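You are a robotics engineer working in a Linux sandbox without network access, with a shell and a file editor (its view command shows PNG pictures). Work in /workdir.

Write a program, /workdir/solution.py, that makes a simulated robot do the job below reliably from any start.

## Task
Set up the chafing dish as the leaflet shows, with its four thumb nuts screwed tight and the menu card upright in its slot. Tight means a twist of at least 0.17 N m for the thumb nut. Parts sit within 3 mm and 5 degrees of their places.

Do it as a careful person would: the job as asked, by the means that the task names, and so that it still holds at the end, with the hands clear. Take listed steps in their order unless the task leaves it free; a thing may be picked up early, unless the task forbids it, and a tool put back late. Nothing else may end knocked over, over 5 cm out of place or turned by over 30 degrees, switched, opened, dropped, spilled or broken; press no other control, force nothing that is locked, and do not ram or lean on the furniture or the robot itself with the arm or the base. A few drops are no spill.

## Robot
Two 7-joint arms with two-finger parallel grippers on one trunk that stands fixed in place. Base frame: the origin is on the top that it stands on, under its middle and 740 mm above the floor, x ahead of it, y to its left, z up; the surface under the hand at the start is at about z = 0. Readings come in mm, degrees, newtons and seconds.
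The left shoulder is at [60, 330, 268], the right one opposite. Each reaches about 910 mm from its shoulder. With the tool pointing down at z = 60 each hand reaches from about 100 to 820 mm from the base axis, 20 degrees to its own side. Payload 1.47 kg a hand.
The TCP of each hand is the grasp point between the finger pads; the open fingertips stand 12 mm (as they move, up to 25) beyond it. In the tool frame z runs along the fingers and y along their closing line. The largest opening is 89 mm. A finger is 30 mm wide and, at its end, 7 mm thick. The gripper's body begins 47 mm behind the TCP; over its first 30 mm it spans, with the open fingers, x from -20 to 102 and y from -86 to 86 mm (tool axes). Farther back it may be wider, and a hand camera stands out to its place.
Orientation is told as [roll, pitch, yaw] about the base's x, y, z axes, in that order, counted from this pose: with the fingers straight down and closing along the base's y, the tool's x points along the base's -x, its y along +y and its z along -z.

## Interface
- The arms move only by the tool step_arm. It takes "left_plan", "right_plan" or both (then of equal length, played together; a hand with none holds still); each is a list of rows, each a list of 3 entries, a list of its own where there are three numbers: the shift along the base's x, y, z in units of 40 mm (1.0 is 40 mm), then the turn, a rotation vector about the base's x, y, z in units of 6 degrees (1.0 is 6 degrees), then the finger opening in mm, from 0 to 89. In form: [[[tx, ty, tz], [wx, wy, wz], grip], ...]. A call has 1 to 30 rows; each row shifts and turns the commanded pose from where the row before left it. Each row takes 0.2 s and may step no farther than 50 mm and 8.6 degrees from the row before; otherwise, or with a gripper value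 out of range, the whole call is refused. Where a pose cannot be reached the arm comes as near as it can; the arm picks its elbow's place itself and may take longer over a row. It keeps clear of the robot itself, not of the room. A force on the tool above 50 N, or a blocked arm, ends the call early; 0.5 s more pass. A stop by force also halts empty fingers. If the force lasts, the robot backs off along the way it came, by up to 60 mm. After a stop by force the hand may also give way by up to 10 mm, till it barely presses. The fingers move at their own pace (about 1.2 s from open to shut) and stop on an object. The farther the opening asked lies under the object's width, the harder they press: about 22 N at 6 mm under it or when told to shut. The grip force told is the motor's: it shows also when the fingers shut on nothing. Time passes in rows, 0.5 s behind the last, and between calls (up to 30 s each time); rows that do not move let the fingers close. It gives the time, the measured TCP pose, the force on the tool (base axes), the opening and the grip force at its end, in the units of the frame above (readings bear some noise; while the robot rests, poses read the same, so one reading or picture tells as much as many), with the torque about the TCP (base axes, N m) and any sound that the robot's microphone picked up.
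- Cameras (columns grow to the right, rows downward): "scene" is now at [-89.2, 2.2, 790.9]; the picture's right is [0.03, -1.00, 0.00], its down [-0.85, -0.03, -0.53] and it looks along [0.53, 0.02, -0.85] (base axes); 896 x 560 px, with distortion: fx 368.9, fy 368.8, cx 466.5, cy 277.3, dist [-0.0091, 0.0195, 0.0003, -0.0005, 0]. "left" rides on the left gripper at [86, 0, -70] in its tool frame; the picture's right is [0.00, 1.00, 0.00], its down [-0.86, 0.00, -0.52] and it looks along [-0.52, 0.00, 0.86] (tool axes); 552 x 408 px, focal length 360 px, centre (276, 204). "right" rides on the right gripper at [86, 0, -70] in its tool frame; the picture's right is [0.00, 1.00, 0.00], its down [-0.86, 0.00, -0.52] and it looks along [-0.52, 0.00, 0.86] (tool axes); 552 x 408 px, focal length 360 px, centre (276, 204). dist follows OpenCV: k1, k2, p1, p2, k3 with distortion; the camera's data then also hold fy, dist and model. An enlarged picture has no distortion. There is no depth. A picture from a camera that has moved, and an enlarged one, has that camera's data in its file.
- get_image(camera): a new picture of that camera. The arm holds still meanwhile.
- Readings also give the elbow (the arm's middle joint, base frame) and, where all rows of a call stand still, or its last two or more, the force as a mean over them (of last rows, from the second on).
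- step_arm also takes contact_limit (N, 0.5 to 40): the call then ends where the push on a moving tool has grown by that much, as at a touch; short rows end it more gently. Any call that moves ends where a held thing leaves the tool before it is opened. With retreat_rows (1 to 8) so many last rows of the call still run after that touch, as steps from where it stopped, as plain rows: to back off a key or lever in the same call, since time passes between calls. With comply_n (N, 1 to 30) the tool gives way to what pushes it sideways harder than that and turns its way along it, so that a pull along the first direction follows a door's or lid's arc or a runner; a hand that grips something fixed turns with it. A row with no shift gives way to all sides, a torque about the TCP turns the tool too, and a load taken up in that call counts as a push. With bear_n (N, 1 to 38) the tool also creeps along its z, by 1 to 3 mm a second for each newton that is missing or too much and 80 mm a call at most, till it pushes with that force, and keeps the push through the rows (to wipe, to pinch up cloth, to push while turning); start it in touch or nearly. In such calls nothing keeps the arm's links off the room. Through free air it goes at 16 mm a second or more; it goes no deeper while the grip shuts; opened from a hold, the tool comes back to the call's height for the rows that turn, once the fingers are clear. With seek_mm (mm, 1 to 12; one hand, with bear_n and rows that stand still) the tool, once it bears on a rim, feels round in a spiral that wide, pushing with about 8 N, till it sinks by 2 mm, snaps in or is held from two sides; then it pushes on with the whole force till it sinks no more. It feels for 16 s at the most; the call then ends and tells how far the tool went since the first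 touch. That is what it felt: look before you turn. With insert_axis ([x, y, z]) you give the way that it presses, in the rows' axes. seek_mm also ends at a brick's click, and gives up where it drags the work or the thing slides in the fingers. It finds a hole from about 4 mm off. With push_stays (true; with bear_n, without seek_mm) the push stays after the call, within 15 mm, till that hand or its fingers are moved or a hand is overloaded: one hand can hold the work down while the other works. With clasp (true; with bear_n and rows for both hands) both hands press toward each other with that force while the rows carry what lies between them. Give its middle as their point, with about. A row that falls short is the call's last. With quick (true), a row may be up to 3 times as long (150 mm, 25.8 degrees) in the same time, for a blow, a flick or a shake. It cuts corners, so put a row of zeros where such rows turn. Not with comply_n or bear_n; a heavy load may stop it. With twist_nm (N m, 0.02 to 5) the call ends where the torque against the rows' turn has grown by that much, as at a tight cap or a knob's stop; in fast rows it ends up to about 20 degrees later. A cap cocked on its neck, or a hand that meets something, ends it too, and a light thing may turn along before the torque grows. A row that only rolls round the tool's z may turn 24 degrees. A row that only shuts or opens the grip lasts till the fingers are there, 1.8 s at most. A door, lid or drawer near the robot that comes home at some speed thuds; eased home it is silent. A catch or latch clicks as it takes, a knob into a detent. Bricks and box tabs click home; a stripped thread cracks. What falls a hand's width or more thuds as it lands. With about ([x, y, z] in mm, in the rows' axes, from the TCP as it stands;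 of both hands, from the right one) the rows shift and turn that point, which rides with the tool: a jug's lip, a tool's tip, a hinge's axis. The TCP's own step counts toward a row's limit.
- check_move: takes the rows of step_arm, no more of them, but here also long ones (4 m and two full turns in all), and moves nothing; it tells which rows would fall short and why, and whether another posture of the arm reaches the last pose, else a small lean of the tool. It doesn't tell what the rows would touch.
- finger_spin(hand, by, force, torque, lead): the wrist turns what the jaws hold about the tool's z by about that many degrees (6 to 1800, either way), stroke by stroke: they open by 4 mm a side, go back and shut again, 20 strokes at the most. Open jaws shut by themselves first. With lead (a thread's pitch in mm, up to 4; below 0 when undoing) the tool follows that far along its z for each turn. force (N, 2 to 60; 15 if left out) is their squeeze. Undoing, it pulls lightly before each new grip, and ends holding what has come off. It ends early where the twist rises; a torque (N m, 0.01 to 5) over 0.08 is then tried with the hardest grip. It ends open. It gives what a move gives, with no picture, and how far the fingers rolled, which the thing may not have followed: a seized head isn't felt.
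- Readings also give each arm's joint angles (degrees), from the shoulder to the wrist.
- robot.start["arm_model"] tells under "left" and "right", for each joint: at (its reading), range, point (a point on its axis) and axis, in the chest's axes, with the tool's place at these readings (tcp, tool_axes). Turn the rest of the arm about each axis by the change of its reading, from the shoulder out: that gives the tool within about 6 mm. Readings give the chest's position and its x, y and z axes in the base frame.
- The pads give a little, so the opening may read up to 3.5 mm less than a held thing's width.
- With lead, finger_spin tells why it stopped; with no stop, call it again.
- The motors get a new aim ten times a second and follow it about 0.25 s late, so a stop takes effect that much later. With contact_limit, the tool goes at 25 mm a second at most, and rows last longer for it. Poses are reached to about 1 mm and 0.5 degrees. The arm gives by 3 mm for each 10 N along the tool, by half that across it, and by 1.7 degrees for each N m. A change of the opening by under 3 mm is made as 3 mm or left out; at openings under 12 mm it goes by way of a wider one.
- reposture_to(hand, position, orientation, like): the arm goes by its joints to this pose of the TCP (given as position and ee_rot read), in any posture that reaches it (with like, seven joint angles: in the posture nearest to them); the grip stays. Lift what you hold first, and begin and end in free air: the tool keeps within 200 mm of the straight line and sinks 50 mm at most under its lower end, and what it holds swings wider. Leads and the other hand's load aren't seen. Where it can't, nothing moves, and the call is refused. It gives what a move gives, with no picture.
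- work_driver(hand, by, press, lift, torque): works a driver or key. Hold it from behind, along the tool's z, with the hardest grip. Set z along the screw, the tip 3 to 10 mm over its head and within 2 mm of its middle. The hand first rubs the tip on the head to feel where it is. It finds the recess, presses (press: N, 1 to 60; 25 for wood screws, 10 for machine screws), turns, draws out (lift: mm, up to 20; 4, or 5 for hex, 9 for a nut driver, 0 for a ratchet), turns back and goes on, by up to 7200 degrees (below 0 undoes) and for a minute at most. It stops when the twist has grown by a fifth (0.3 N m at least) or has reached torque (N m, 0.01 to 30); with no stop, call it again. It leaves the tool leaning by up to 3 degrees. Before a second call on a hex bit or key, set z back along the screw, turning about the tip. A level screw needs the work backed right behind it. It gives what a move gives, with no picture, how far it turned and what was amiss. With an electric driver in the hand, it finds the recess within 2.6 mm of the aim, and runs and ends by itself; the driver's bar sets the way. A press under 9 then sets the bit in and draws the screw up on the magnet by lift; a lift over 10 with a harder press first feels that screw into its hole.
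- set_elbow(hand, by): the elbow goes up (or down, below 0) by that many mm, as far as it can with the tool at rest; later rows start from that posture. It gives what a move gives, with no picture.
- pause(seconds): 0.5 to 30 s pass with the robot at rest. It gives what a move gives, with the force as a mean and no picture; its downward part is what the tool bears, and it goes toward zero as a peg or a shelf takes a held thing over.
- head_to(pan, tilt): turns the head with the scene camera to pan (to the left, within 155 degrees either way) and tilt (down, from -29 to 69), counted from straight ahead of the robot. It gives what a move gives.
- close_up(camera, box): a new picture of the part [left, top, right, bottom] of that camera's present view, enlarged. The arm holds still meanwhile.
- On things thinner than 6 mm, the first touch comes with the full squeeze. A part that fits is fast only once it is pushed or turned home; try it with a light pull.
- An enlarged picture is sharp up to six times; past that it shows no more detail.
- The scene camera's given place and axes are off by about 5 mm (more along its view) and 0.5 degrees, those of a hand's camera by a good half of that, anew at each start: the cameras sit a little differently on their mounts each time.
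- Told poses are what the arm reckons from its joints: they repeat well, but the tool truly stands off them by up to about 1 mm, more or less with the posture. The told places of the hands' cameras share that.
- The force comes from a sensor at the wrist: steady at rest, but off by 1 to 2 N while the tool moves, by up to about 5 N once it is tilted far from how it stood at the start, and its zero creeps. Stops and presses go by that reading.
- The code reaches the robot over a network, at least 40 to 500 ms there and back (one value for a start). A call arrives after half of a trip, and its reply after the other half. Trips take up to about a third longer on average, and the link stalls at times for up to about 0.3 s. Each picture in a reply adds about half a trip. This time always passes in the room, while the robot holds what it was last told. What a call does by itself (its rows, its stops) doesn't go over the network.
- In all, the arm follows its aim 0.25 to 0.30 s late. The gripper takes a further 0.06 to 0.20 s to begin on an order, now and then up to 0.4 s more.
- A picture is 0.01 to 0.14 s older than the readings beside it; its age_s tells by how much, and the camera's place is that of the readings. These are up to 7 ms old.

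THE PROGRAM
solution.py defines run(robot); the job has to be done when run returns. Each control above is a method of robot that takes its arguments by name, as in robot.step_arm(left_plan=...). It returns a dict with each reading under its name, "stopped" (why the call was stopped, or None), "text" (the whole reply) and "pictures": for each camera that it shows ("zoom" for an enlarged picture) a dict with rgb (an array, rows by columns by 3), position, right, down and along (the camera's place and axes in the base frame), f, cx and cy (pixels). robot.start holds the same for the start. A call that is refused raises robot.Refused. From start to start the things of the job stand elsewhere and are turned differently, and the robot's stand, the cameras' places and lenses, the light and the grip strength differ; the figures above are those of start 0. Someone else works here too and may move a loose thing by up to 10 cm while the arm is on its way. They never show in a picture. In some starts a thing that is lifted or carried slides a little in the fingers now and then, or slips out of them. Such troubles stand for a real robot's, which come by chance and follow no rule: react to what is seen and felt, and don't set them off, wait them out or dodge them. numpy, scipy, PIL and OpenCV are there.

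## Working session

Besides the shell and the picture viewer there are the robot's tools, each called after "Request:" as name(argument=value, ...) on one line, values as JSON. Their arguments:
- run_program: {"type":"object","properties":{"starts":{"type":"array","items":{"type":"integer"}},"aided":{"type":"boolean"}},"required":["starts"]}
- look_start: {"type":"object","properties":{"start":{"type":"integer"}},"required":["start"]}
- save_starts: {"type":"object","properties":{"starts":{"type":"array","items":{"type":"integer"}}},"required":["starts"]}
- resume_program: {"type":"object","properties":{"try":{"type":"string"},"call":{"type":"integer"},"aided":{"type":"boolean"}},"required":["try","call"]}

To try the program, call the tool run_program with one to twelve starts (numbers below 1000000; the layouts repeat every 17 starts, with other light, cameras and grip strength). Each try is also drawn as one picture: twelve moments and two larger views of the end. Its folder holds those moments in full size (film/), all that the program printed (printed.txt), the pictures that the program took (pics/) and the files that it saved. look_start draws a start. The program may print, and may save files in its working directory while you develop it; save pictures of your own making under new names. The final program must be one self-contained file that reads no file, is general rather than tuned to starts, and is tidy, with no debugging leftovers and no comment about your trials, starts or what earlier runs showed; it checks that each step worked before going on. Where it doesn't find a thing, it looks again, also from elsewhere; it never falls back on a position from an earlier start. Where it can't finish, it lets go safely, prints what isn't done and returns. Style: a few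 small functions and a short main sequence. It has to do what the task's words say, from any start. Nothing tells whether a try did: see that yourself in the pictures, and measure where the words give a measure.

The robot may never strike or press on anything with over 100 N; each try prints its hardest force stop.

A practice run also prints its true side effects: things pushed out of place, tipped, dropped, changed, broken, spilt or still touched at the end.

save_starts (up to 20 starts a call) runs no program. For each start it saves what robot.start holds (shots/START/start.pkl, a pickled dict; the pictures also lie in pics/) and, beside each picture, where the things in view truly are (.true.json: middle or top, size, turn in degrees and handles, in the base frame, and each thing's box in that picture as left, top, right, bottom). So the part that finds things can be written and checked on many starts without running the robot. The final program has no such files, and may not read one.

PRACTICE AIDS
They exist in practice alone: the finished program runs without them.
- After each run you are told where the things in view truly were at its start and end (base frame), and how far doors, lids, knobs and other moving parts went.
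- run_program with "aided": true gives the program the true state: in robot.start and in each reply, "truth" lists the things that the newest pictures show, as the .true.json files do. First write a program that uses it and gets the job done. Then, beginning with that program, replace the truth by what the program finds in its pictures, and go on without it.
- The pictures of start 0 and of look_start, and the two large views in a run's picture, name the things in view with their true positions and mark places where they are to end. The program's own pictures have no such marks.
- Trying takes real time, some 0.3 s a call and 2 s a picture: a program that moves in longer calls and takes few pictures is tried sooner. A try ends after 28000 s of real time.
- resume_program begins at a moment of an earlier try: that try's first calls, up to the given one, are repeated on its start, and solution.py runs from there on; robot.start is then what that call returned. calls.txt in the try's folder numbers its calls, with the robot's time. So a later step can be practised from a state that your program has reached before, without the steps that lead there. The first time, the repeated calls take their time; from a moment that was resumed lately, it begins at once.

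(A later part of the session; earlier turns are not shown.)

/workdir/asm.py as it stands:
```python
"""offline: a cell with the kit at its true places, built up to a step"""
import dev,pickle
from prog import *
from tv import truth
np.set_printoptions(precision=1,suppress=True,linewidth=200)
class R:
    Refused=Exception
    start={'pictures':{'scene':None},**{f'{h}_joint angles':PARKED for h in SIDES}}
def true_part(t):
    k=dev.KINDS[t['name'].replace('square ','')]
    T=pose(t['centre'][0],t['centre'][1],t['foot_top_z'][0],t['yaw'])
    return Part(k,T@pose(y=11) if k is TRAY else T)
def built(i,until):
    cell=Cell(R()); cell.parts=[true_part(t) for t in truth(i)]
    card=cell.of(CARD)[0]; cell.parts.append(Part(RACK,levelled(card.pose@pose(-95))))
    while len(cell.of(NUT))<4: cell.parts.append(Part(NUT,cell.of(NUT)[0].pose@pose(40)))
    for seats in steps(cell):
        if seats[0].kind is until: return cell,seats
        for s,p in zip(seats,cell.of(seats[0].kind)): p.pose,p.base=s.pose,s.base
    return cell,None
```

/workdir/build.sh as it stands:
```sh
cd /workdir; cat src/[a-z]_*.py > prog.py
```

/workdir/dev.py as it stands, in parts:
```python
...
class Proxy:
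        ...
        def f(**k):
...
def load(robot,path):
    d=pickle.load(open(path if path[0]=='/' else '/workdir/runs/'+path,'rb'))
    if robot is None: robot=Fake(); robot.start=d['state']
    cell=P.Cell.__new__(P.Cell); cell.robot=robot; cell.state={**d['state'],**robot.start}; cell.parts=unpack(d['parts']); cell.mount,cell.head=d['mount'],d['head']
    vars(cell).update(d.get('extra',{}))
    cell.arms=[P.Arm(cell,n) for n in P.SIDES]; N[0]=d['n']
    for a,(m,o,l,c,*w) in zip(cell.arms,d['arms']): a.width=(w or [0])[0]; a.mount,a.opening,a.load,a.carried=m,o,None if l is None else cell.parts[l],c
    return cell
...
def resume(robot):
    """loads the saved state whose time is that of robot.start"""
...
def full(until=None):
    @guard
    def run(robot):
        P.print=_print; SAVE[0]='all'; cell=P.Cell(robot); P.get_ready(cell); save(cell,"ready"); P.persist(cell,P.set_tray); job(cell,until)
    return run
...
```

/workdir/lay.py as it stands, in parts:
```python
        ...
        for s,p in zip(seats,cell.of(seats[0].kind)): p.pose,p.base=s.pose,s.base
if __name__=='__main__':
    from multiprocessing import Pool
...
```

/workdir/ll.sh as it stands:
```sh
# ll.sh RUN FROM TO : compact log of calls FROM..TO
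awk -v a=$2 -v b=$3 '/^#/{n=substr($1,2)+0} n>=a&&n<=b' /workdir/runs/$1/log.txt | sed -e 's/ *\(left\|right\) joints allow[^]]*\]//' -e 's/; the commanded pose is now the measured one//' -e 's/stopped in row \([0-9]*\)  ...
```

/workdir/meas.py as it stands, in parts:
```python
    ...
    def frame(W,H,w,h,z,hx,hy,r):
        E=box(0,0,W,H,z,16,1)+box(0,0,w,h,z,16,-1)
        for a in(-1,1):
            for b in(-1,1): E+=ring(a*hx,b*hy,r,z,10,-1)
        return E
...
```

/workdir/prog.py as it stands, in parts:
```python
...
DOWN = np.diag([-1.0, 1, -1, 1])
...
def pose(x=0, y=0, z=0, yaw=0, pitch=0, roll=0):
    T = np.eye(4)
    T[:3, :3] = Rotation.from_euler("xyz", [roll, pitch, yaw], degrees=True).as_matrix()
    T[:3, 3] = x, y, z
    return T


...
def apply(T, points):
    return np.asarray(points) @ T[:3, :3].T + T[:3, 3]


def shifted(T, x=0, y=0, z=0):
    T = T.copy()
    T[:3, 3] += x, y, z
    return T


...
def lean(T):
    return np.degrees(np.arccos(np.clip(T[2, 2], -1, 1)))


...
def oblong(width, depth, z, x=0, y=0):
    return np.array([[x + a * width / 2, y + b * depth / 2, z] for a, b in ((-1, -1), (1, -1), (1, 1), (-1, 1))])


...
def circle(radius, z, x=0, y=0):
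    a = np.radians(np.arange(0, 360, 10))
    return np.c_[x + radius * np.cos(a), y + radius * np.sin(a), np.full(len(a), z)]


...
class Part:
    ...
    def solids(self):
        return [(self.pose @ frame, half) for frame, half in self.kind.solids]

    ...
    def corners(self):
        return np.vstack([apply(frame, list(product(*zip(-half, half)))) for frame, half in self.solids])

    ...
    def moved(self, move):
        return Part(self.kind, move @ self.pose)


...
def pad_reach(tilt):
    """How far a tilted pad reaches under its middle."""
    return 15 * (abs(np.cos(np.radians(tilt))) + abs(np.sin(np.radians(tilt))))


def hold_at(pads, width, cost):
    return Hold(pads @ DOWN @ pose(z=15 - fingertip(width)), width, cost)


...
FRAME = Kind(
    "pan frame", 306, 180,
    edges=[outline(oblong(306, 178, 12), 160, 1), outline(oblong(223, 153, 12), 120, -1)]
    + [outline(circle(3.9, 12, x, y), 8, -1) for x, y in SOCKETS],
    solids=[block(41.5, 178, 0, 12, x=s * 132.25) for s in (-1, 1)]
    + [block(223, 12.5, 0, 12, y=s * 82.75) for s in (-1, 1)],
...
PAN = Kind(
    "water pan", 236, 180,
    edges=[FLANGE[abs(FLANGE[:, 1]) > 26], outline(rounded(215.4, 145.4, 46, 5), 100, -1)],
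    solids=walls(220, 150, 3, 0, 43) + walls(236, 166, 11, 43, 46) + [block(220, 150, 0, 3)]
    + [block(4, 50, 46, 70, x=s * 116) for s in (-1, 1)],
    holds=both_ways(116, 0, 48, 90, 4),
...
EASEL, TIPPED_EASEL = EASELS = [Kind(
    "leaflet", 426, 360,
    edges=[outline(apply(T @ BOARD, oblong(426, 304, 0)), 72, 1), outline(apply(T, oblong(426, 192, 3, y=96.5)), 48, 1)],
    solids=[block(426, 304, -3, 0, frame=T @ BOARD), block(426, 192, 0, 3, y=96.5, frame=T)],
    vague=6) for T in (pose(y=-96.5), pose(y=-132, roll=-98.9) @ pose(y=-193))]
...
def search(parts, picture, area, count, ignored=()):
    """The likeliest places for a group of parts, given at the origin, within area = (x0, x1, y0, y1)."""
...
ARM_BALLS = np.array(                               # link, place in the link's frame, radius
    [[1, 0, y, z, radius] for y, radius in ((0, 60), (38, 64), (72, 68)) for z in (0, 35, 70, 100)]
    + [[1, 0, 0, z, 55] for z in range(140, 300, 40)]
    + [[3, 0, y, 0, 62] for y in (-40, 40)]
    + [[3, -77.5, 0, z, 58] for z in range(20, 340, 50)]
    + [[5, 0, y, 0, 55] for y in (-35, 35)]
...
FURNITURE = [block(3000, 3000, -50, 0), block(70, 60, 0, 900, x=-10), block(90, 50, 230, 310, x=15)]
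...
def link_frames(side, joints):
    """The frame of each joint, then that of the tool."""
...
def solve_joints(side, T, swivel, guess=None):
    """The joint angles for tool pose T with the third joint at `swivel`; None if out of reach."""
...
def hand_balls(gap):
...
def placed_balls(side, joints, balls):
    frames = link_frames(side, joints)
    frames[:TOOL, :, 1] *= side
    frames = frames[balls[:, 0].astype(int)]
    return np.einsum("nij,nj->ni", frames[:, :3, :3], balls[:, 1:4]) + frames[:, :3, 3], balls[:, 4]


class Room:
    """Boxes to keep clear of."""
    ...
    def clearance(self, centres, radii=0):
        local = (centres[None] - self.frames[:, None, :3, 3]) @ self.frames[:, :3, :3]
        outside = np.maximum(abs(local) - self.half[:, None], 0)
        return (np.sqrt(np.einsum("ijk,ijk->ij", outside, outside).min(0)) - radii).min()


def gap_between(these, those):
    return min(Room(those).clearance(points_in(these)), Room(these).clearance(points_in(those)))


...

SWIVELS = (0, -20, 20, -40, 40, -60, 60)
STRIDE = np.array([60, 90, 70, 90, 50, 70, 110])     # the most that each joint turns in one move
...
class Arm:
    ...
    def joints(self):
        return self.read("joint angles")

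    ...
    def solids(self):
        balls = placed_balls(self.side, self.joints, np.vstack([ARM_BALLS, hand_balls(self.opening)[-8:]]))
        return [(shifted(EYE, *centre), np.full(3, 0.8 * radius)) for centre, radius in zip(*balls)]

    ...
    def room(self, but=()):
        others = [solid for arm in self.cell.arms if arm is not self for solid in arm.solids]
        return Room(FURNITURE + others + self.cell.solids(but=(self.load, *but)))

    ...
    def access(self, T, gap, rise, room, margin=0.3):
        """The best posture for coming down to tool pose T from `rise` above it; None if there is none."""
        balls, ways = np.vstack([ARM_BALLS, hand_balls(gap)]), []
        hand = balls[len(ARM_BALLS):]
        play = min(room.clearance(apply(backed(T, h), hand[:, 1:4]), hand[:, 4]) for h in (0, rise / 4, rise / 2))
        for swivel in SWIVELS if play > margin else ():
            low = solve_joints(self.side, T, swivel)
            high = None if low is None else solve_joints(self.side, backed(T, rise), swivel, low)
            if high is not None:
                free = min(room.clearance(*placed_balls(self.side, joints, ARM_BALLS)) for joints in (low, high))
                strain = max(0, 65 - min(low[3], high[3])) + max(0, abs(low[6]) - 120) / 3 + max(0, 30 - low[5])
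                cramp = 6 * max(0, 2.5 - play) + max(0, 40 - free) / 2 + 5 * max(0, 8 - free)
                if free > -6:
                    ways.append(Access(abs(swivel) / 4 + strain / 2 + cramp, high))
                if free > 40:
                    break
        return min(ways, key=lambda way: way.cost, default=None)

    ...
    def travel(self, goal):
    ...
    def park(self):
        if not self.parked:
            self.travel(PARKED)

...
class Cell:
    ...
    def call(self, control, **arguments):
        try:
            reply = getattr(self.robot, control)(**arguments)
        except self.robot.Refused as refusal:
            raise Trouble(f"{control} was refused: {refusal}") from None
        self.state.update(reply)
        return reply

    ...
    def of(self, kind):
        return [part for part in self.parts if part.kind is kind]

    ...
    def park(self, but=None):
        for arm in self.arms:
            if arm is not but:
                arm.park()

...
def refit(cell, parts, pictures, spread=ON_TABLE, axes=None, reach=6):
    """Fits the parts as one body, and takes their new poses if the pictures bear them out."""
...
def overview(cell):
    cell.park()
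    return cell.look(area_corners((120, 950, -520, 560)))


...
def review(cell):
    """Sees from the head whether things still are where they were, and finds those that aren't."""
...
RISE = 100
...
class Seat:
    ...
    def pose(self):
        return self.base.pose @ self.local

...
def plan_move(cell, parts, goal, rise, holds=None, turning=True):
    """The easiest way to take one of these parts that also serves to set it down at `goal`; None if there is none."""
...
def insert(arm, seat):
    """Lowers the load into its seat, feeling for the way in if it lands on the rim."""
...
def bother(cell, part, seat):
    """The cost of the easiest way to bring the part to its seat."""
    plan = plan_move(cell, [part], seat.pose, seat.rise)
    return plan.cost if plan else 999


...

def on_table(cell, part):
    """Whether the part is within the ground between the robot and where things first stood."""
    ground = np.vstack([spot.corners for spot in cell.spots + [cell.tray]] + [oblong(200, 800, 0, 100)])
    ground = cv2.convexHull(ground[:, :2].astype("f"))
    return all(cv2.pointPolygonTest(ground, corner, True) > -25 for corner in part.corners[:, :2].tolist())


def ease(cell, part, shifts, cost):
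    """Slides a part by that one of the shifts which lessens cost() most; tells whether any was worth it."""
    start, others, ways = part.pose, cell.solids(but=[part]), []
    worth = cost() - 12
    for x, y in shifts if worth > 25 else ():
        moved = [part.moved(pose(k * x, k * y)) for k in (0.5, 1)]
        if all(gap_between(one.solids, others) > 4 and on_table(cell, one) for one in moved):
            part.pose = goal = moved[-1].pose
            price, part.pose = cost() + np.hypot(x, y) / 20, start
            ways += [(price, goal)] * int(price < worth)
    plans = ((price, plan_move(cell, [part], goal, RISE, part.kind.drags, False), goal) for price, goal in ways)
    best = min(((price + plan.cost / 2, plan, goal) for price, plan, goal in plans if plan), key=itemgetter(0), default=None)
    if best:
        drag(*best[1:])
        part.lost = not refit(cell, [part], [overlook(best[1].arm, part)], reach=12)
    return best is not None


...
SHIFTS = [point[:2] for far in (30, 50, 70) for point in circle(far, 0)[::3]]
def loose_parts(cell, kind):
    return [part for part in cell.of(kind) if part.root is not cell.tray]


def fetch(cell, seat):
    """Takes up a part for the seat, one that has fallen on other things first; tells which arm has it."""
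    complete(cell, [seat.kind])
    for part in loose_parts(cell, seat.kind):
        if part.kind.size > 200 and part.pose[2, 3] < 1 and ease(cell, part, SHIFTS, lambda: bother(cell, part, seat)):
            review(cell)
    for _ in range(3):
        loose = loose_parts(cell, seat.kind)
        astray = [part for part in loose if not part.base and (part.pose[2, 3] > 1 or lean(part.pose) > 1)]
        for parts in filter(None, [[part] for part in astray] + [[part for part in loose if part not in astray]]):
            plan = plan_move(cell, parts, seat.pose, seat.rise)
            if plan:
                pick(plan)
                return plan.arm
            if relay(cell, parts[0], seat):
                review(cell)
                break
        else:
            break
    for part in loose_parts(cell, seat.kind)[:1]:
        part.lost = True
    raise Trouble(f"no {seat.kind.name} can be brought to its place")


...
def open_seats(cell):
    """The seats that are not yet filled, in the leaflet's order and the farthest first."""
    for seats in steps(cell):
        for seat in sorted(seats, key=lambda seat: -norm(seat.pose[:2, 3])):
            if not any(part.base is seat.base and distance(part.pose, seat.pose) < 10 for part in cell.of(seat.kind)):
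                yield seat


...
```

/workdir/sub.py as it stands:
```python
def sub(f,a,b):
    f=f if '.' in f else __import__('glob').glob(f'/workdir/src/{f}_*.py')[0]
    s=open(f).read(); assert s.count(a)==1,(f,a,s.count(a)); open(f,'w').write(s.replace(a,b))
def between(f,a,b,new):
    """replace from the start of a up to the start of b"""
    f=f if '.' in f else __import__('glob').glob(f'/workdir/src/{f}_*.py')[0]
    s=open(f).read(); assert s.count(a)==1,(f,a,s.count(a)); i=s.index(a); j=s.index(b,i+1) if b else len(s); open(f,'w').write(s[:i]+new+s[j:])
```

```bash
cd /workdir && export OMP_NUM_THREADS=1 && cat lay.py; cat > top.py <<'EOF'
"""plan views of saved states"""
import dev,sys,cv2,glob
from prog import *
def top(cell,label='',s=.5):
    im=np.full((int(1000*s),int(1000*s),3),255,'u1'); f=lambda p:(np.c_[350-p[:,1],1050-p[:,0]]*s*16).astype('i4')
    for p in cell.parts:
        for fr,h in p.solids:
            c=apply(fr,list(product(*zip(-h,h)))); cv2.polylines(im,[cv2.convexHull(f(c))],True,{FRAME:(0,0,255),PAN:(255,0,0),EASEL:(0,150,0)}.get(p.kind,(60,60,60)),1,cv2.LINE_AA,4)
    for r in (10,600,650,700): cv2.circle(im,tuple(f(np.array([[60,-330.]]))[0].tolist()),int(r*s*16),(180,180,180),1,cv2.LINE_AA,4)
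    cv2.putText(im,label,(5,20),0,.6,(0,0,0),1); return im
if __name__=='__main__':
    ims=[top(dev.load(None,f'{r}/s/{sys.argv[1]}.pkl'),r) for r in sys.argv[2:]]
    while len(ims)%3: ims.append(0*ims[0])
    cv2.imwrite('v/a.png',np.vstack([np.hstack(ims[i:i+3]) for i in range(0,len(ims),3)]))
EOF
python top.py frame 034_start144 034_start143 034_start139 031_start108 034_start136 034_start148
```

```text
"""offline: every layout's parts at their true places, with the easel as seen"""
import dev,pickle,os
from prog import *
from tv import truth
from asm import R,true_part
def make(i):
    cell=Cell(R()); cell.parts=[true_part(t) for t in truth(i)]
    d=pickle.load(open(f'shots/{i}/start.pkl','rb'))['pictures']['scene']
    K=np.array([[d['f'],0,d['cx']],[0,d.get('fy',d['f']),d['cy']],[0,0,1]]); K2=K.copy(); K2[1,1]=d['f']
    d=dict(d,rgb=cv2.undistort(d['rgb'],K,np.array(d.get('dist',[0,0,0,0.])),None,K2))
    pic=Picture(d); dev.SAVE[0]=False
    T=dev._detect(cell,[Part(TRAY,EYE)],pic,around(cell.tray.pose[:3,3],60),but=cell.parts)
    off=(cell.tray.pose-T[0])[:3,3] if T else np.zeros(3)
    EASEL=EASELS[i in(14,15)]; E=dev._detect(cell,[Part(EASEL,EYE)],pic,(100,700,-600,300),but=cell.parts)
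    card=cell.of(CARD)[0]; cell.parts.append(Part(RACK,levelled(card.pose@pose(-95))))
    for p in cell.of(LEG)+[card]: p.base=cell.parts[-1]
    if E: cell.parts.append(Part(EASEL,shifted(E[0],*off)))
    print(i,off.round(),dev.fmt(cell.parts[-1].pose) if E else None,len(cell.of(NUT)),flush=True)
    return dev.pack(cell.parts)
def load(i,until=None):
    cell=Cell(R()); cell.parts=dev.unpack(pickle.load(open('layouts.pkl','rb'))[i])
    for a in cell.arms:
        T=link_frames(a.side,PARKED)[TOOL]
        cell.state.update({f'{a.name}_position':T[:3,3],f'{a.name}_ee_rot':Rotation.from_matrix((T@DOWN)[:3,:3]).as_euler('xyz',degrees=True),f'{a.name}_finger_gap':88})
    cell.spots=[p.moved(EYE) for p in cell.parts if p.kind.holds and not p.base]
    return cell
def build(cell,until):
    for seats in steps(cell):
        if seats[0].kind is until: return seats
        for s,p in zip(seats,cell.of(seats[0].kind)): p.pose,p.base=s.pose,s.base
if __name__=='__main__':
    from multiprocessing import Pool
    pickle.dump(Pool(2).map(make,range(17)),open('layouts.pkl','wb'))
```

View /workdir/v/a.png

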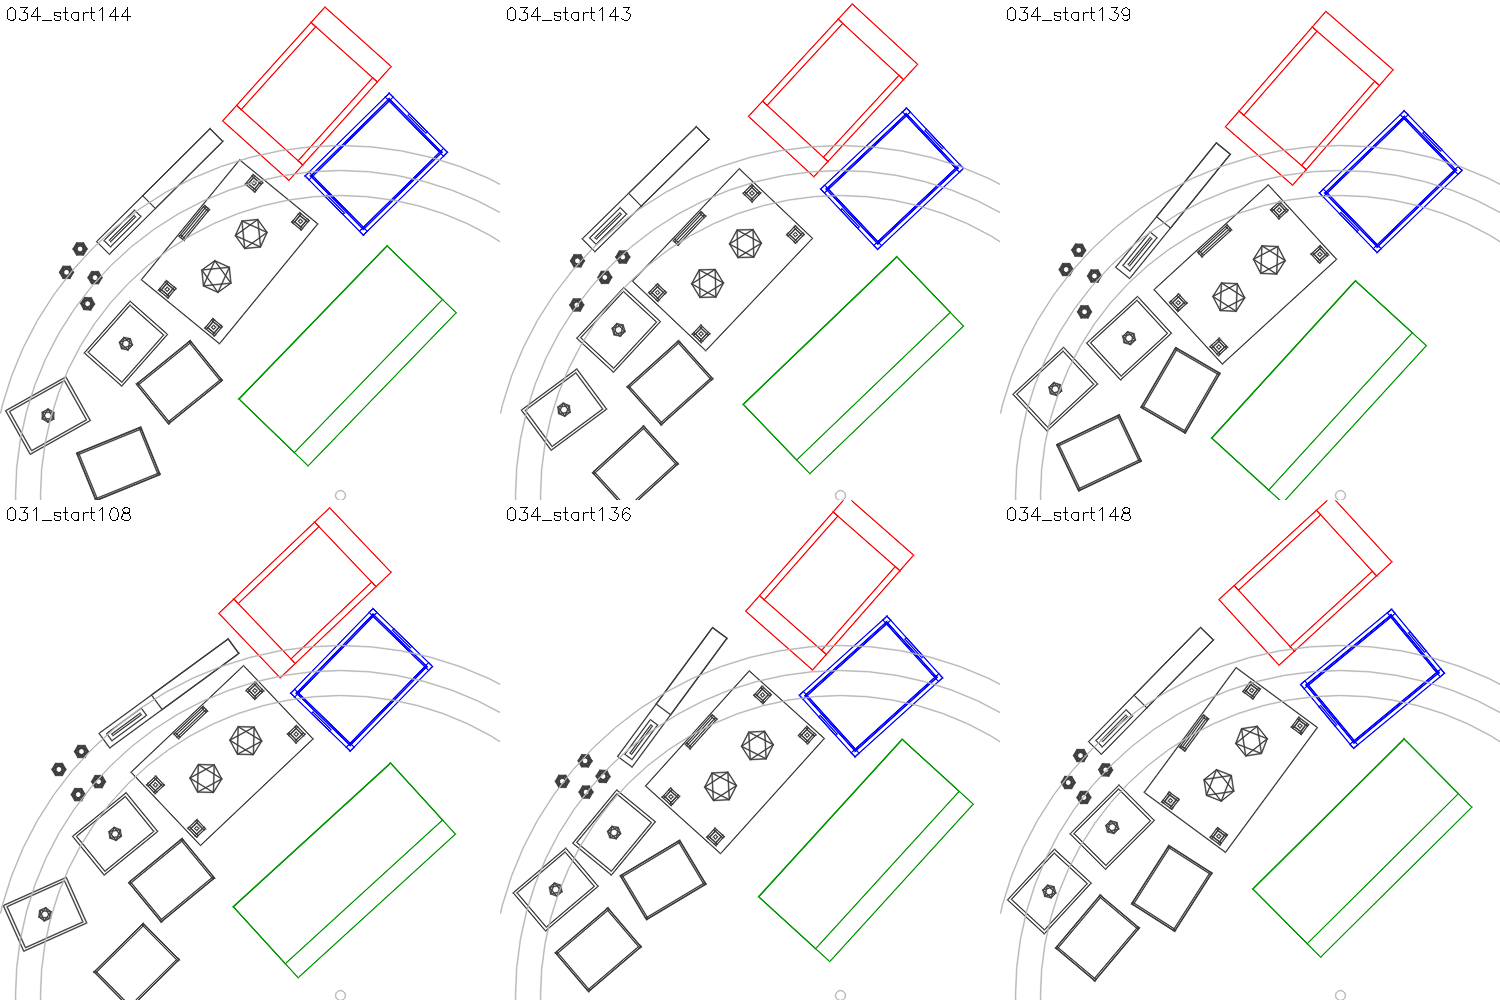

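```bash
cd /workdir && export OMP_NUM_THREADS=1 && cat > /tmp/c.py <<'EOF'
import sys; sys.path.insert(0,'/workdir')
import dev
from prog import *
import prog as P
def best(r):
    cell=dev.load(None,f'{r}/s/frame.pkl'); fr=cell.of(FRAME)[0]; out=[r]
    ease=Room(cell.of(EASEL)[0].solids); others=Room(FURNITURE+cell.solids(but=[fr]+cell.of(EASEL)))
    hand=hand_balls(56)
    for off in (0,12,30,60):
        res=[]
        for s,flip,tilt in product((-1,1),(0,180),range(-60,61,6)):
            T=fr.pose@hold_at(pose(132.25,s*off,0.7+pad_reach(tilt),90+flip,tilt),41.5,0).grasp
            if others.clearance(apply(T,hand[:,1:4]),hand[:,4])<.3: continue
            for sw in range(-90,31,10):
                q=solve_joints(1,T,sw)
                if q is not None:
                    b=placed_balls(1,q,ARM_BALLS); o=others.clearance(*b)
                    if o>5: res.append((round(ease.clearance(*b),1),round(o),flip,tilt,q.round().astype(int).tolist()))
        out.append(f'   {off} {max(res,default=None)}')
    return '\n'.join(out)
from multiprocessing import Pool
for l in Pool(2).imap(best,'034_start144 034_start143 034_start139 031_start108 034_start136 034_start148'.split()): print(l)
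EOF
time python /tmp/c.py
```

```text
034_start144
   0 (np.float64(3.9), 27, 180, -18, [23, 57, -20, 72, 40, 44, 119])
   12 (np.float64(7.6), 25, 0, 30, [24, 55, -20, 78, 61, 37, -79])
   30 (np.float64(17.5), 7, 0, 48, [28, 51, -30, 94, 103, 46, -118])
   60 (np.float64(22.9), 12, 0, 36, [29, 48, -30, 96, 85, 41, -104])
034_start143
   0 (np.float64(-0.0), 43, 0, 36, [25, 55, -30, 83, 81, 44, -96])
   12 (np.float64(1.5), 45, 0, 36, [25, 54, -30, 85, 81, 44, -98])
   30 (np.float64(3.5), 45, 0, 36, [24, 52, -30, 89, 82, 44, -101])
   60 (np.float64(6.9), 37, 0, 36, [30, 52, -40, 94, 89, 50, -106])
034_start139
   0 (np.float64(-5.8), 19, 0, 42, [30, 53, -30, 89, 93, 43, -107])
   12 (np.float64(-4.2), 21, 0, 42, [29, 51, -30, 91, 93, 43, -108])
   30 (np.float64(-1.9), 25, 0, 36, [30, 49, -30, 92, 84, 41, -102])
   60 (np.float64(-0.9), 31, 180, -18, [30, 49, -30, 90, 53, 43, 104])
031_start108
   0 (np.float64(2.4), 9, 0, 42, [32, 56, -30, 84, 94, 38, -100])
   12 (np.float64(5.2), 12, 0, 42, [32, 54, -30, 87, 95, 38, -102])
   30 (np.float64(1.2), 30, 180, -18, [31, 56, -30, 78, 50, 45, 117])
   60 (np.float64(14.4), 11, 0, 48, [38, 52, -40, 100, 112, 48, -117])
034_start136
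   0 (np.float64(5.0), 25, 0, 42, [17, 55, -20, 81, 82, 41, -103])
   12 (np.float64(7.1), 23, 0, 48, [22, 56, -30, 85, 99, 49, -114])
   30 (np.float64(9.5), 36, 180, -42, [23, 54, -30, 87, 90, 47, 72])
   60 (np.float64(13.2), 45, 180, -36, [23, 51, -30, 90, 81, 45, 76])
034_start148
   0 (np.float64(8.0), 15, 180, -36, [24, 58, -20, 74, 70, 33, 99])
   12 (np.float64(12.2), 6, 0, 42, [24, 56, -20, 80, 85, 32, -96])
   30 (np.float64(16.5), 10, 0, 42, [23, 53, -20, 84, 87, 33, -100])
   60 (np.float64(22.9), 22, 0, 42, [23, 49, -20, 91, 90, 33, -106])
real	0m4.886s
user	0m9.010s
sys	0m0.068s
```

```bash
cd /workdir && grep -h "SAVED frame" runs/034_start1{39,43,44}/log.txt; cat > solution.py <<'EOF'
import sys; sys.path.insert(0,'/workdir')
import dev,re,pickle
from prog import *
import prog as P
@dev.guard
def run(robot):
    cell=dev.resume(robot); arm=cell.arms[1]; e=cell.of(EASEL)[0]; room=Room(e.solids); out=[]
    def go(q):
        T=link_frames(1,q)[7]; a=Rotation.from_matrix((T@DOWN)[:3,:3]).as_euler('xyz',degrees=True)
        r=cell.call('reposture_to',hand='right',position=T[:3,3].tolist(),orientation=a.tolist(),like=q.tolist())
        m=re.search(r'leant on something,? up to (\d+)',r['text']); return int(m[1]) if m else 0
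    def cl(q): return room.clearance(*placed_balls(1,q,ARM_BALLS))
    cell.arms[0].travel(np.array([0,-16,-45,105,-11,85,0.]))
    for j1 in (10,22,34,46,58):
        q=np.array([j1,20,0,45,0,60,0.]); go(q)
        while cl(q)>10 and q[1]<62: q[1]+=.5
        row=[]
        while cl(q)>-16 and q[1]<70:
            f=go(q); out.append((arm.joints,f)); row.append(f'{arm.joints[1]:.1f}:{cl(arm.joints):.0f}'+(f'F{f}' if f else ''))
            if f: break
            q[1]+=1.5
        print(j1,*row); q[1]=20; go(q)
    cell.park(); before=e.pose; P.refit(cell,[e],[overview(cell)],reach=12); print((e.pose-before)[:3,3].round(1))
    pickle.dump((out,before),open('touch.pkl','wb'))
EOF
```

```text
== SAVED frame at call 245
== SAVED frame at call 226
== SAVED frame at call 261
```

Request:
resume_program(try="034_start144", call=261)

```text
start 144: the program ran to its end; ended at 565 s after 47 calls; force stops 0; side effects: none; picture: runs/035_start144/film.png
truly, at the start (base frame, mm): burner tray middle [566.0, -86.0, 17.0], turned 140.0 degrees; square leg middle [767.0, -67.0, 66.0], turned 135.0 degrees; square leg middle [732.0, -32.0, 66.0], turned 135.0 degrees; square leg middle [697.0, 4.0, 66.0], turned 135.0 degrees; square leg middle [661.0, 39.0, 66.0], turned 135.0 degrees; fuel can middle [402.0, 227.0, 21.0], turned 135.0 degrees; fuel can middle [334.0, 356.0, 21.0], turned 111.0 degrees; pan frame middle [866.0, -264.0, 6.0], turned 138.0 degrees; water pan middle [727.0, -404.0, 35.0], turned 134.0 degrees; food dish middle [284.0, -8.0, 32.0], turned -141.0 degrees; dish lid middle [364.0, 99.0, 16.0], turned -132.0 degrees; food dish middle [122.0, 113.0, 32.0], turned -158.0 degrees; dish lid middle [218.0, 254.0, 16.0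], turned -151.0 degrees; menu card middle [594.0, 106.0, 33.0], turned 135.0 degrees; thumb nut middle [553.0, 190.0, 10.0], turned 131.0 degrees; thumb nut middle [505.0, 217.0, 10.0], turned 126.0 degrees
truly, at the end (base frame, mm): burner tray middle [546.0, -108.0, 17.0], turned 141.0 degrees; square leg middle [395.0, -77.0, 73.0], turned 51.0 degrees; square leg middle [684.0, -157.0, 73.0], turned 141.0 degrees; square leg middle [471.0, 17.0, 73.0], turned 141.0 degrees; square leg middle [607.0, -249.0, 73.0], turned 141.0 degrees; fuel can middle [583.0, -151.0, 33.0], turned 141.0 degrees; fuel can middle [497.0, -83.0, 33.0], turned 106.0 degrees; pan frame middle [866.0, -264.0, 6.0], turned 138.0 degrees; water pan middle [727.0, -404.0, 35.0], turned 134.0 degrees; food dish middle [284.0, -8.0, 32.0], turned -141.0 degrees; dish lid middle [364.0, 99.0, 16.0], turned -132.0 degrees; food dish middle [122.0, 113.0, 32.0], turned -158.0 degrees; dish lid middle [218.0, 254.0, 16.0], turned -151.0 degrees; menu card middle [594.0, 106.0, 33.0], turned 135.0 degrees; thumb nut middle [553.0, 190.0, 10.0], turned 131.0 degrees; thumb nut middle [505.0, 217.0, 10.0], turned 126.0 degrees
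10 43.0:10 44.8:8 46.4:6 47.7:5 49.8:2 51.4:0 52.3:-1 54.3:-3F12
22 52.0:9 53.4:8 54.9:6 57.2:2F10
34 56.5:10 57.7:8 59.3:5 60.7:3 63.0:-2 63.8:-3 65.4:-6 66.8:-8F12
46 59.3:10 60.6:8 61.9:6 63.8:2 65.1:0 66.7:-3 68.1:-5
58 61.5:9 62.9:6 64.0:5 66.2:1 67.3:-1 68.6:-3
[ 7.1 -4.4  0. ]
```

```bash
cd /workdir && export OMP_NUM_THREADS=1 && cat > /tmp/e.py <<'EOF'
from sub import *
sub('e','SWIVELS = (0, -20, 20, -40, 40, -60, 60)','SWIVELS = (0, -20, 20, -30, -40, 40, -50, -60, 60)')
sub('e','5 * max(0, 8 - free)','8 * max(0, 12 - free)')
between('g','def on_table','def ease','''def on_table(cell, part):
    """Whether the part is about within the ground between the robot and where things first stood."""
    things = cell.spots + [cell.tray] + cell.of(EASEL)
    ground = np.vstack([thing.corners for thing in things] + [oblong(200, 800, 0, 100)])
    ground = cv2.convexHull(ground[:, :2].astype("f"))
    return all(cv2.pointPolygonTest(ground, corner, True) > -48 for corner in part.corners[:, :2].tolist())


''')
EOF
PYTHONPATH=. python /tmp/e.py && sh build.sh && cat > /tmp/c.py <<'EOF'
import sys; sys.path.insert(0,'/workdir')
import dev,pickle
from prog import *
import prog as P
dev.log=lambda *a:None
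for r,n,q,f,e,c in pickle.load(open('/tmp/ln.pkl','rb')):
    if '144' in r and n in(265,270): print(n,q.round(1),c)
def free(cell,part,x,y):
    others=cell.solids(but=[part]); moved = [part.moved(pose(k * x, k * y)) for k in (0.5, 1)]
    return all(gap_between(one.solids, others) > 4 and on_table(cell, one) for one in moved)
def clear(cell,plan):
    if not plan: return None
    q=solve_joints(plan.arm.side,plan.part.pose@plan.hold.grasp,plan.joints[2],plan.joints)
    return round(Room(cell.of(EASEL)[0].solids).clearance(*placed_balls(plan.arm.side,q,ARM_BALLS))),round(plan.cost),round(lean(plan.hold.grasp@DOWN))
def best(r):
    cell=dev.load(None,f'{r}/s/frame.pkl'); fr=cell.of(FRAME)[0]; pan=cell.of(PAN)[0]; out=[r]; seat=next(open_seats(cell))
    out.append(f'now {clear(cell,plan_move(cell,[fr],seat.pose,seat.rise))} gap {gap_between(pan.solids,fr.solids):.0f}')
    for stage in (0,1):
        if stage:
            g,s=max(((gap_between(pan.moved(pose(*s)).solids,fr.solids),tuple(s)) for s in SHIFTS if free(cell,pan,*s)),default=(0,(0,0)))
            p=plan_move(cell,[pan],shifted(pan.pose,*s),RISE,PAN.drags,False)
            out.append(f'pan {np.round(s)} gap {g:.0f} {clear(cell,p)}'); pan.pose=shifted(pan.pose,*s)
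        T=fr.pose; res=[]
        for s in SHIFTS:
            if s[0]<1 and free(cell,fr,*s):
                fr.pose=shifted(T,*s); c=clear(cell,plan_move(cell,[fr],seat.pose,seat.rise)); fr.pose=T
                if c: res.append((c[1],c,s.round().tolist()))
        b=min(res,default=None)
        out.append(f'frame {b and b[1:]} drag {b and clear(cell,plan_move(cell,[fr],shifted(T,*b[2]),RISE,FRAME.drags,False))}')
    return ' | '.join(out)
from multiprocessing import Pool
for l in Pool(2).imap(best,'034_start144 034_start143 034_start139 031_start108 034_start136 034_start148 030_start95 034_start145'.split()): print(l)
EOF
time python /tmp/c.py
```

```text
265 [ 21.4  51.8 -19.8  61.5  26.4  61.1 -49.6] 10.369862963079939
270 [ 20.6  60.2 -17.5  62.6  28.9  51.7 -52.1] -4.544311745819826
034_start144 | now (5, 137, 24) gap 27 | frame ((12, 86, 48), [-0.0, -30.0]) drag (15, 56, 12) | pan [-25. -43.] gap 74 (36, 19, 0) | frame ((12, 36, 12), [-35.0, -61.0]) drag (15, 53, 12)
034_start143 | now (-3, 178, 24) gap 35 | frame ((11, 84, 24), [-43.0, 25.0]) drag (6, 117, 24) | pan [-25. -43.] gap 81 (26, 29, 0) | frame ((12, 40, 12), [-70.0, 0.0]) drag (2, 141, 12)
034_start139 | now (-6, 399, 36) gap 59 | frame ((2, 152, 24), [-43.0, -25.0]) drag None | pan [-61. -35.] gap 121 (18, 38, 0) | frame ((2, 152, 24), [-43.0, -25.0]) drag None
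031_start108 | now (0, 181, 24) gap 36 | frame ((2, 136, 24), [-15.0, -26.0]) drag (2, 202, 36) | pan [-61. -35.] gap 101 (36, 28, 12) | frame ((8, 93, 24), [-35.0, -61.0]) drag (12, 92, 48)
034_start136 | now (1, 142, 24) gap 28 | frame ((9, 57, 12), [-43.0, 25.0]) drag (12, 68, 24) | pan [ -0. -50.] gap 61 (40, 33, 24) | frame ((12, 37, 12), [-50.0, 0.0]) drag (12, 68, 24)
034_start148 | now (11, 111, 36) gap 65 | frame ((12, 37, 12), [-50.0, 0.0]) drag (14, 70, 24) | pan [-43. -25.] gap 111 (31, 19, 12) | frame ((12, 37, 12), [-50.0, 0.0]) drag (14, 70, 24)
030_start95 | now (-4, 210, 24) gap 45 | frame ((6, 103, 24), [-30.0, 0.0]) drag (12, 77, 36) | pan [-70.   0.] gap 91 (30, 16, 0) | frame ((14, 51, 24), [-61.0, -35.0]) drag (12, 76, 36)
034_start145 | now (16, 49, 24) gap 44 | frame ((25, 26, 12), [-50.0, 0.0]) drag (16, 41, 24) | pan [-50.   0.] gap 77 (51, 0, 0) | frame ((18, 21, 0), [-61.0, -35.0]) drag (23, 29, 12)
real	2m2.017s
user	3m45.245s
sys	0m0.261s
```

```bash
cd /workdir && export OMP_NUM_THREADS=1 && cat > /tmp/e.py <<'EOF'
from sub import *
sub('h','''def fetch(cell, seat):''','''def draw_nearer(cell, part, seat):
    """Slides a large part to where it is easier to take; for the frame, the pan is slid out of its way first."""
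    if part.kind is FRAME and bother(cell, part, seat) > 120:
        for pan in loose_parts(cell, PAN):
            ease(cell, pan, SHIFTS, lambda: 2 * max(0, 80 - gap_between(pan.solids, part.solids)))
    if ease(cell, part, SHIFTS, lambda: bother(cell, part, seat)):
        review(cell)


def fetch(cell, seat):''')
sub('h','''        if part.kind.size > 200 and part.pose[2, 3] < 1 and ease(cell, part, SHIFTS, lambda: bother(cell, part, seat)):
            review(cell)
''','''        if part.kind.size > 200 and part.pose[2, 3] < 1:
            draw_nearer(cell, part, seat)
''')
EOF
PYTHONPATH=. python /tmp/e.py && sh build.sh; W=175 sh ll.sh 034_start136 531 538;  W=175 sh ll.sh 034_start136 555 564;  W=175 sh ll.sh 034_start136 671 677; W=175 sh ll.sh 034_start145 424 431
```

```text
#531 rep right [76 15 0 110 13 49 118]  -> t1286.6 [161.6 217.7 173.1] [0.1 -12.1 130.5] F [0.7 0.1 -0.2] gap 50.0 0.1
#532 r=1x[0 0 0 0 0 0] g70  -> t1287.8 [161.9 217.6 173.2] [0.0 -12.1 130.5] F [0.6 0.0 -0.1] gap 70.0 0.0
#533 pic right
 fit food dish 1 OK q0.64 n71 (147.3 150.2 0.0|-0.0 -0.0 40.2) d [-4.03 -4.39 0. ] [ 0. -0. -0.3] err[-0.7 1.2 0. ] yaw-0.8 tilt0
#534 r=4x[ -3.6 -4.5 -72.1 -0.1 -0.1 -0.3] g18  -> t1289.4 [159.0 213.5 100.9] [0.1 -12.1 130.0] F [0.5 -0.3 0.2] gap 18.4 0.0
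#535 pic right
 fit food dish 1 OK q0.52 n59 (146.2 150.6 0.0|0.0 -0.0 40.3) d [-1.1 0.45 0. ] [-0. 0. 0.18] err[-1.8 1.6 0. ] yaw-0.7 tilt0
#536 r=2x[ -2. 0.1 -27.8 -0. -0.1 0.3] g18 contact_limit=6  -> t1291.2 [156.8 212.8 73.2] [-0.2 -11.7 130.6] F [0.6 -0.3 0.5] gap 18.4 0.0
#537 r=1x[0 0 0 0 0 0] g0  -> t1292.4 [156.8 212.7 73.4] [0.2 -11.7 130.7] F [0.6 -0.5 0.8] gap 4.1 26.5
#538 pic right
 fit food dish 1 FAIL q0.42 n35 (146.0 151.2 0.1|-0.0 0.1 40.0) d [-0.24 0.58 0.08] [-0.06 0.07 -0.31] err[-2. 2.2 0.1] yaw-1.0 tilt0
== PRINT Trying again: the food dish is not where it should be
#555 rep right [50 -1 -22 108 1 67 59]  -> t1343.9 [497.2 -88.5 296.2] [-6.0 1.4 149.5] F [0.6 -0.3 -0.2] gap 50.0 0.1
#556 rep right [77 14 0 111 13 49 118]  -> t1346.6 [159.7 212.1 173.2] [0.0 -11.9 130.7] F [0.6 -0.3 -0.2] gap 50.0 0.0
#557 r=1x[0 0 0 0 0 0] g70  -> t1348.6 [158.6 212.2 173.2] [0.0 -11.9 130.7] F [0.5 -0.6 0.0] gap 70.0 0.0
#558 pic right
 fit food dish 1 OK q0.68 n76 (146.0 149.1 -0.0|-0.0 -0.0 -139.4) d [-2.22 0.01 -0. ] [ 0. 0. -0.24] err[-2. 0.1 -0. ] yaw-0.4 tilt0
#559 r=4x[ -2.1 -0. -72.1 0.1 0.1 -0.1] g18  -> t1350.2 [156.4 211.9 101.4] [0.0 -11.9 130.7] F [0.4 -0.3 0.5] gap 18.0 0.1
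#560 pic right
 fit food dish 1 OK q0.60 n60 (144.4 150.5 -0.0|-0.0 -0.0 -138.1) d [-1.64 1.38 -0. ] [-0. -0. 1.25] err[-3.6 1.5 -0. ] yaw0.9 tilt0
#561 r=1x[-2.9 1.8 -0.3 0.1 0.1 1.2] g18  -> t1351.0 [153.2 214.0 100.8] [0.0 -11.9 131.7] F [0.5 -0.5 0.2] gap 18.0 0.1
#562 pic right
 fit food dish 1 OK q0.60 n59 (144.9 150.8 -0.0|-0.0 -0.0 -138.1) d [ 0.48 0.3 -0. ] [-0. 0. 0.] err[-3.1 1.8 -0. ] yaw0.9 tilt0
#563 r=2x[ 0.8 0.1 -27.7 0.1 0.1 0.2] g18 contact_limit=6  -> t1352.7 [153.9 214.5 85.9] [-0.3 -12.3 132.3] F [0.7 -0.2 0.4] gap 18.0 0.0 STOP2 touch; the commanded pose now l
== PRINT Trying again: the right hand was stopped: STOP2 touch; the commanded pose now lies on the row's line as far along as the tool got
#564 r=1x[0 0 0 0 0 0] g27  -> t1353.7 [153.8 214.2 85.8] [-0.3 -12.2 132.3] F [0.6 -0.4 0.1] gap 26.9 0.0
#671 l=1x[0 0 0 0 0 0] g70  -> t1482.2 [570.6 69.9 175.4] [-0.1 11.9 143.8] F [0.4 0.6 0.6] gap 69.5 0.1
#672 pic left
 fit rack 1 OK q0.88 n53 (650.8 12.3 0.0|-0.0 -0.0 144.0) d [ 2.6 -0. 0. ] [0. 0. 0.3] 
#673 l=4x[ 1.8 -0.6 -78.3 -0.1 -0. 0.1] g34  -> t1483.8 [572.3 69.4 96.6] [-0.1 11.9 143.8] F [0.2 0.5 1.0] gap 33.7 0.0
#674 pic left
 fit rack 1 OK q0.66 n49 (650.7 12.0 0.0|-0.0 -0.0 143.9) d [-0.11 -0.23 0. ] [ 0. 0. -0.07] 
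#675 l=2x[ 0.1 -0.2 -21.5 -0.1 -0. 0.1] g34 contact_limit=6  -> t1485.4 [572.6 69.8 75.8] [0.3 12.2 143.9] F [0.4 0.4 0.9] gap 33.7 0.1
#676 l=1x[0 0 0 0 0 0] g0  -> t1487.0 [572.5 69.8 75.6] [0.3 12.2 143.9] F [0.3 0.3 1.0] gap 4.1 25.5
#677 pic left
 fit menu card 1 FAIL q0.29 n64 (574.5 68.5 5.0|0.3 0.0 143.0) d [ 0.5 0.51 -0. ] [-0.22 0.15 -0.92] err[ 1.6 -0.4 -0.5] yaw-1.0 tilt1
== PRINT Trying again: the menu card is not where it should be
#424 r=1x[0 0 0 0 0 0] g70  -> t1380.1 [626.5 -317.9 172.6] [0.1 0.0 -132.3] F [0.1 0.4 0.8] gap 69.7 0.0
#425 pic right
 fit water pan 1 OK q0.74 n112 (715.1 -396.4 0.0|0.0 -0.0 137.8) d [-0.53 0.21 0. ] [-0. 0. -0.18] err[1.1 0.6 0. ] yaw-0.2 tilt0
#426 r=4x[ 2.6 -0.6 -68. 0.1 0.1 0.1] g18  -> t1382.7 [629.3 -318.8 105.1] [-0.1 -0.2 -132.3] F [0.1 0.2 1.2] gap 17.6 0.0
#427 pic right
 fit water pan 1 OK q0.81 n55 (715.4 -395.8 0.0|0.0 -0.0 138.0) d [0.34 0.57 0. ] [0. 0. 0.19] err[1.4 1.2 0. ] yaw0.0 tilt0
#428 r=2x[ -0.1 0.6 -32.5 0.1 -0.2 0.3] g18 contact_limit=6  -> t1385.8 [629.0 -317.8 72.0] [0.2 0.1 -131.8] F [0.4 0.5 0.8] gap 17.6 0.0
#429 r=4x[ 0. -0. -5. 0. 0. 0.] g12 contact_limit=3  -> t1387.7 [629.2 -318.3 67.7] [0.3 0.1 -131.9] F [1.3 -1.0 2.0] gap 12.1 1.1
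#430 r=1x[0 0 0 0 0 0] g0  -> t1389.3 [629.2 -318.3 67.5] [0.0 0.5 -131.9] F [0.7 0.2 0.9] gap 11.2 27.4
#431 pic right
 fit water pan 1 OK q0.91 n54 (713.4 -393.8 -0.0|0.0 -0.0 138.4) d [-2.06 1.99 -0.04] [0.01 0.02 0.35] err[ 1.4 0.2 -0. ] yaw0.4 tilt0
== PRINT Trying again: the water pan is not where it should be
```

```bash
cd /workdir && cat mo.py; N=3 H=340 python mo.py 034_start136 533 535 538 560 677 && cp v/a.png v/b.png && N=3 H=340 python mo.py 034_start145 427 431 && python -c "
import cv2,numpy as np
a,b=cv2.imread('v/b.png'),cv2.imread('v/a.png'); print(a.shape,b.shape); cv2.imwrite('v/a.png',np.vstack([a,b]))"
```

```text
"""mo.py RUN n1 n2 ... : montage of overlay pictures -> v/a.png"""
import sys,cv2,numpy as np,os
run=sys.argv[1]; ims=[]
for a in sys.argv[2:]:
    if '_' in a: run=a; continue
    im=cv2.imread(f'/workdir/runs/{run}/o/{int(a):04d}.jpg'); h=int(os.environ.get('H',408))
    im=cv2.resize(im,(im.shape[1]*h//im.shape[0],h),interpolation=cv2.INTER_AREA); cv2.putText(im,a,(4,16),0,.6,(0,255,255),2); ims.append(im)
n=int(os.environ.get('N',2)); rows=[np.hstack(ims[i:i+n]) for i in range(0,len(ims),n)]; w=max(r.shape[1] for r in rows)
cv2.imwrite('/workdir/v/a.png',np.vstack([np.pad(r,((0,0),(0,w-r.shape[1]),(0,0))) for r in rows]))
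(680, 1380, 3) (340, 920, 3)Traceback (most recent call last):
  File "<string>", line 3, in <module>
    a,b=cv2.imread('v/b.png'),cv2.imread('v/a.png'); print(a.shape,b.shape); cv2.imwrite('v/a.png',np.vstack([a,b]))
                                                                                                   ~~~~~~~~~^^^^^^^
    return _nx.concatenate(arrs, 0, dtype=dtype, casting=casting)
           ~~~~~~~~~~~~~~~^^^^^^^^^^^^^^^^^^^^^^^^^^^^^^^^^^^^^^^
ValueError: all the input array dimensions except for the concatenation axis must match exactly, but along dimension 1, the array at index 0 has size 1380 and the array at index 1 has size 920
```

View /workdir/v/a.png

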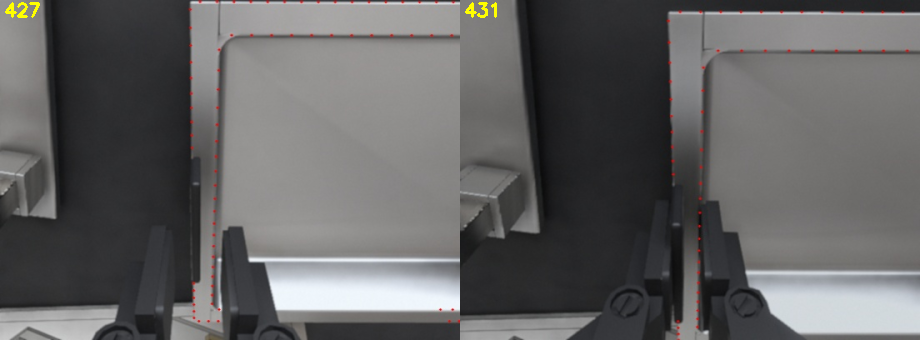

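View /workdir/v/b.png

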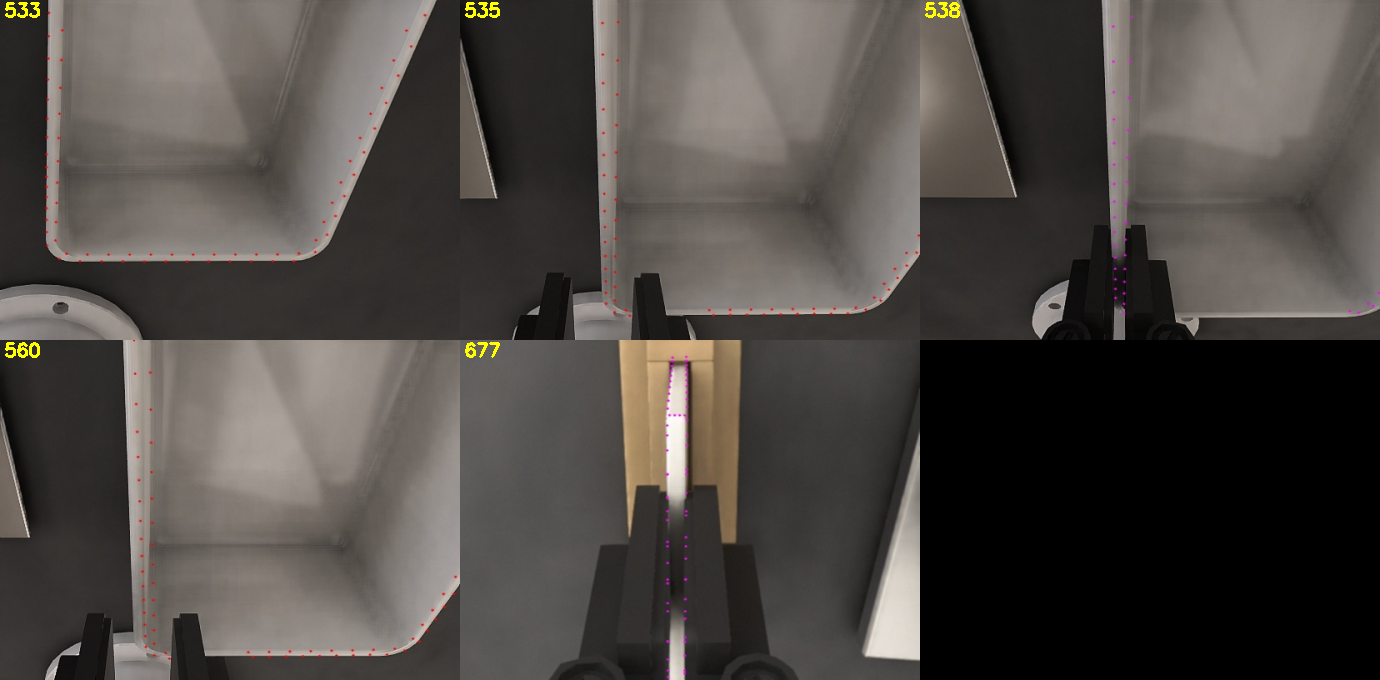

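```bash
cd /workdir && ls runs/034_start143 runs/034_start143/film; ls runs/034_start143/pics | tail -5; tail -3 runs/034_start143/calls.txt; cat runs/034_start143/printed.txt | head; grep "DONE" runs/034_start143/log.txt | tail -7
```

```text
runs/034_start143:
calls.txt
film
film.png
log.txt
o
pics
printed.txt
s
solution.py

runs/034_start143/film:
00_0s.png
01_65s.png
02_88s.png
03_161s.png
04_201s.png
05_280s.png
06_367s.png
07_601s.png
08_792s.png
09_1149s.png
10_1400s.png
11_1599s.png
741_zoom.png
751_zoom.json
751_zoom.png
752_zoom.json
752_zoom.png
701 1595.6 s close_up
702 1595.9 s close_up
703 1598.5 s reposture_to
== DONE thumb nut call 489 t 1332.2
== DONE water pan call 523 t 1376.5
== DONE food dish call 552 t 1415.5
== DONE food dish call 581 t 1453.4
== DONE dish lid call 610 t 1488.9
== DONE dish lid call 656 t 1539.5
== DONE menu card call 702 t 1595.5
```

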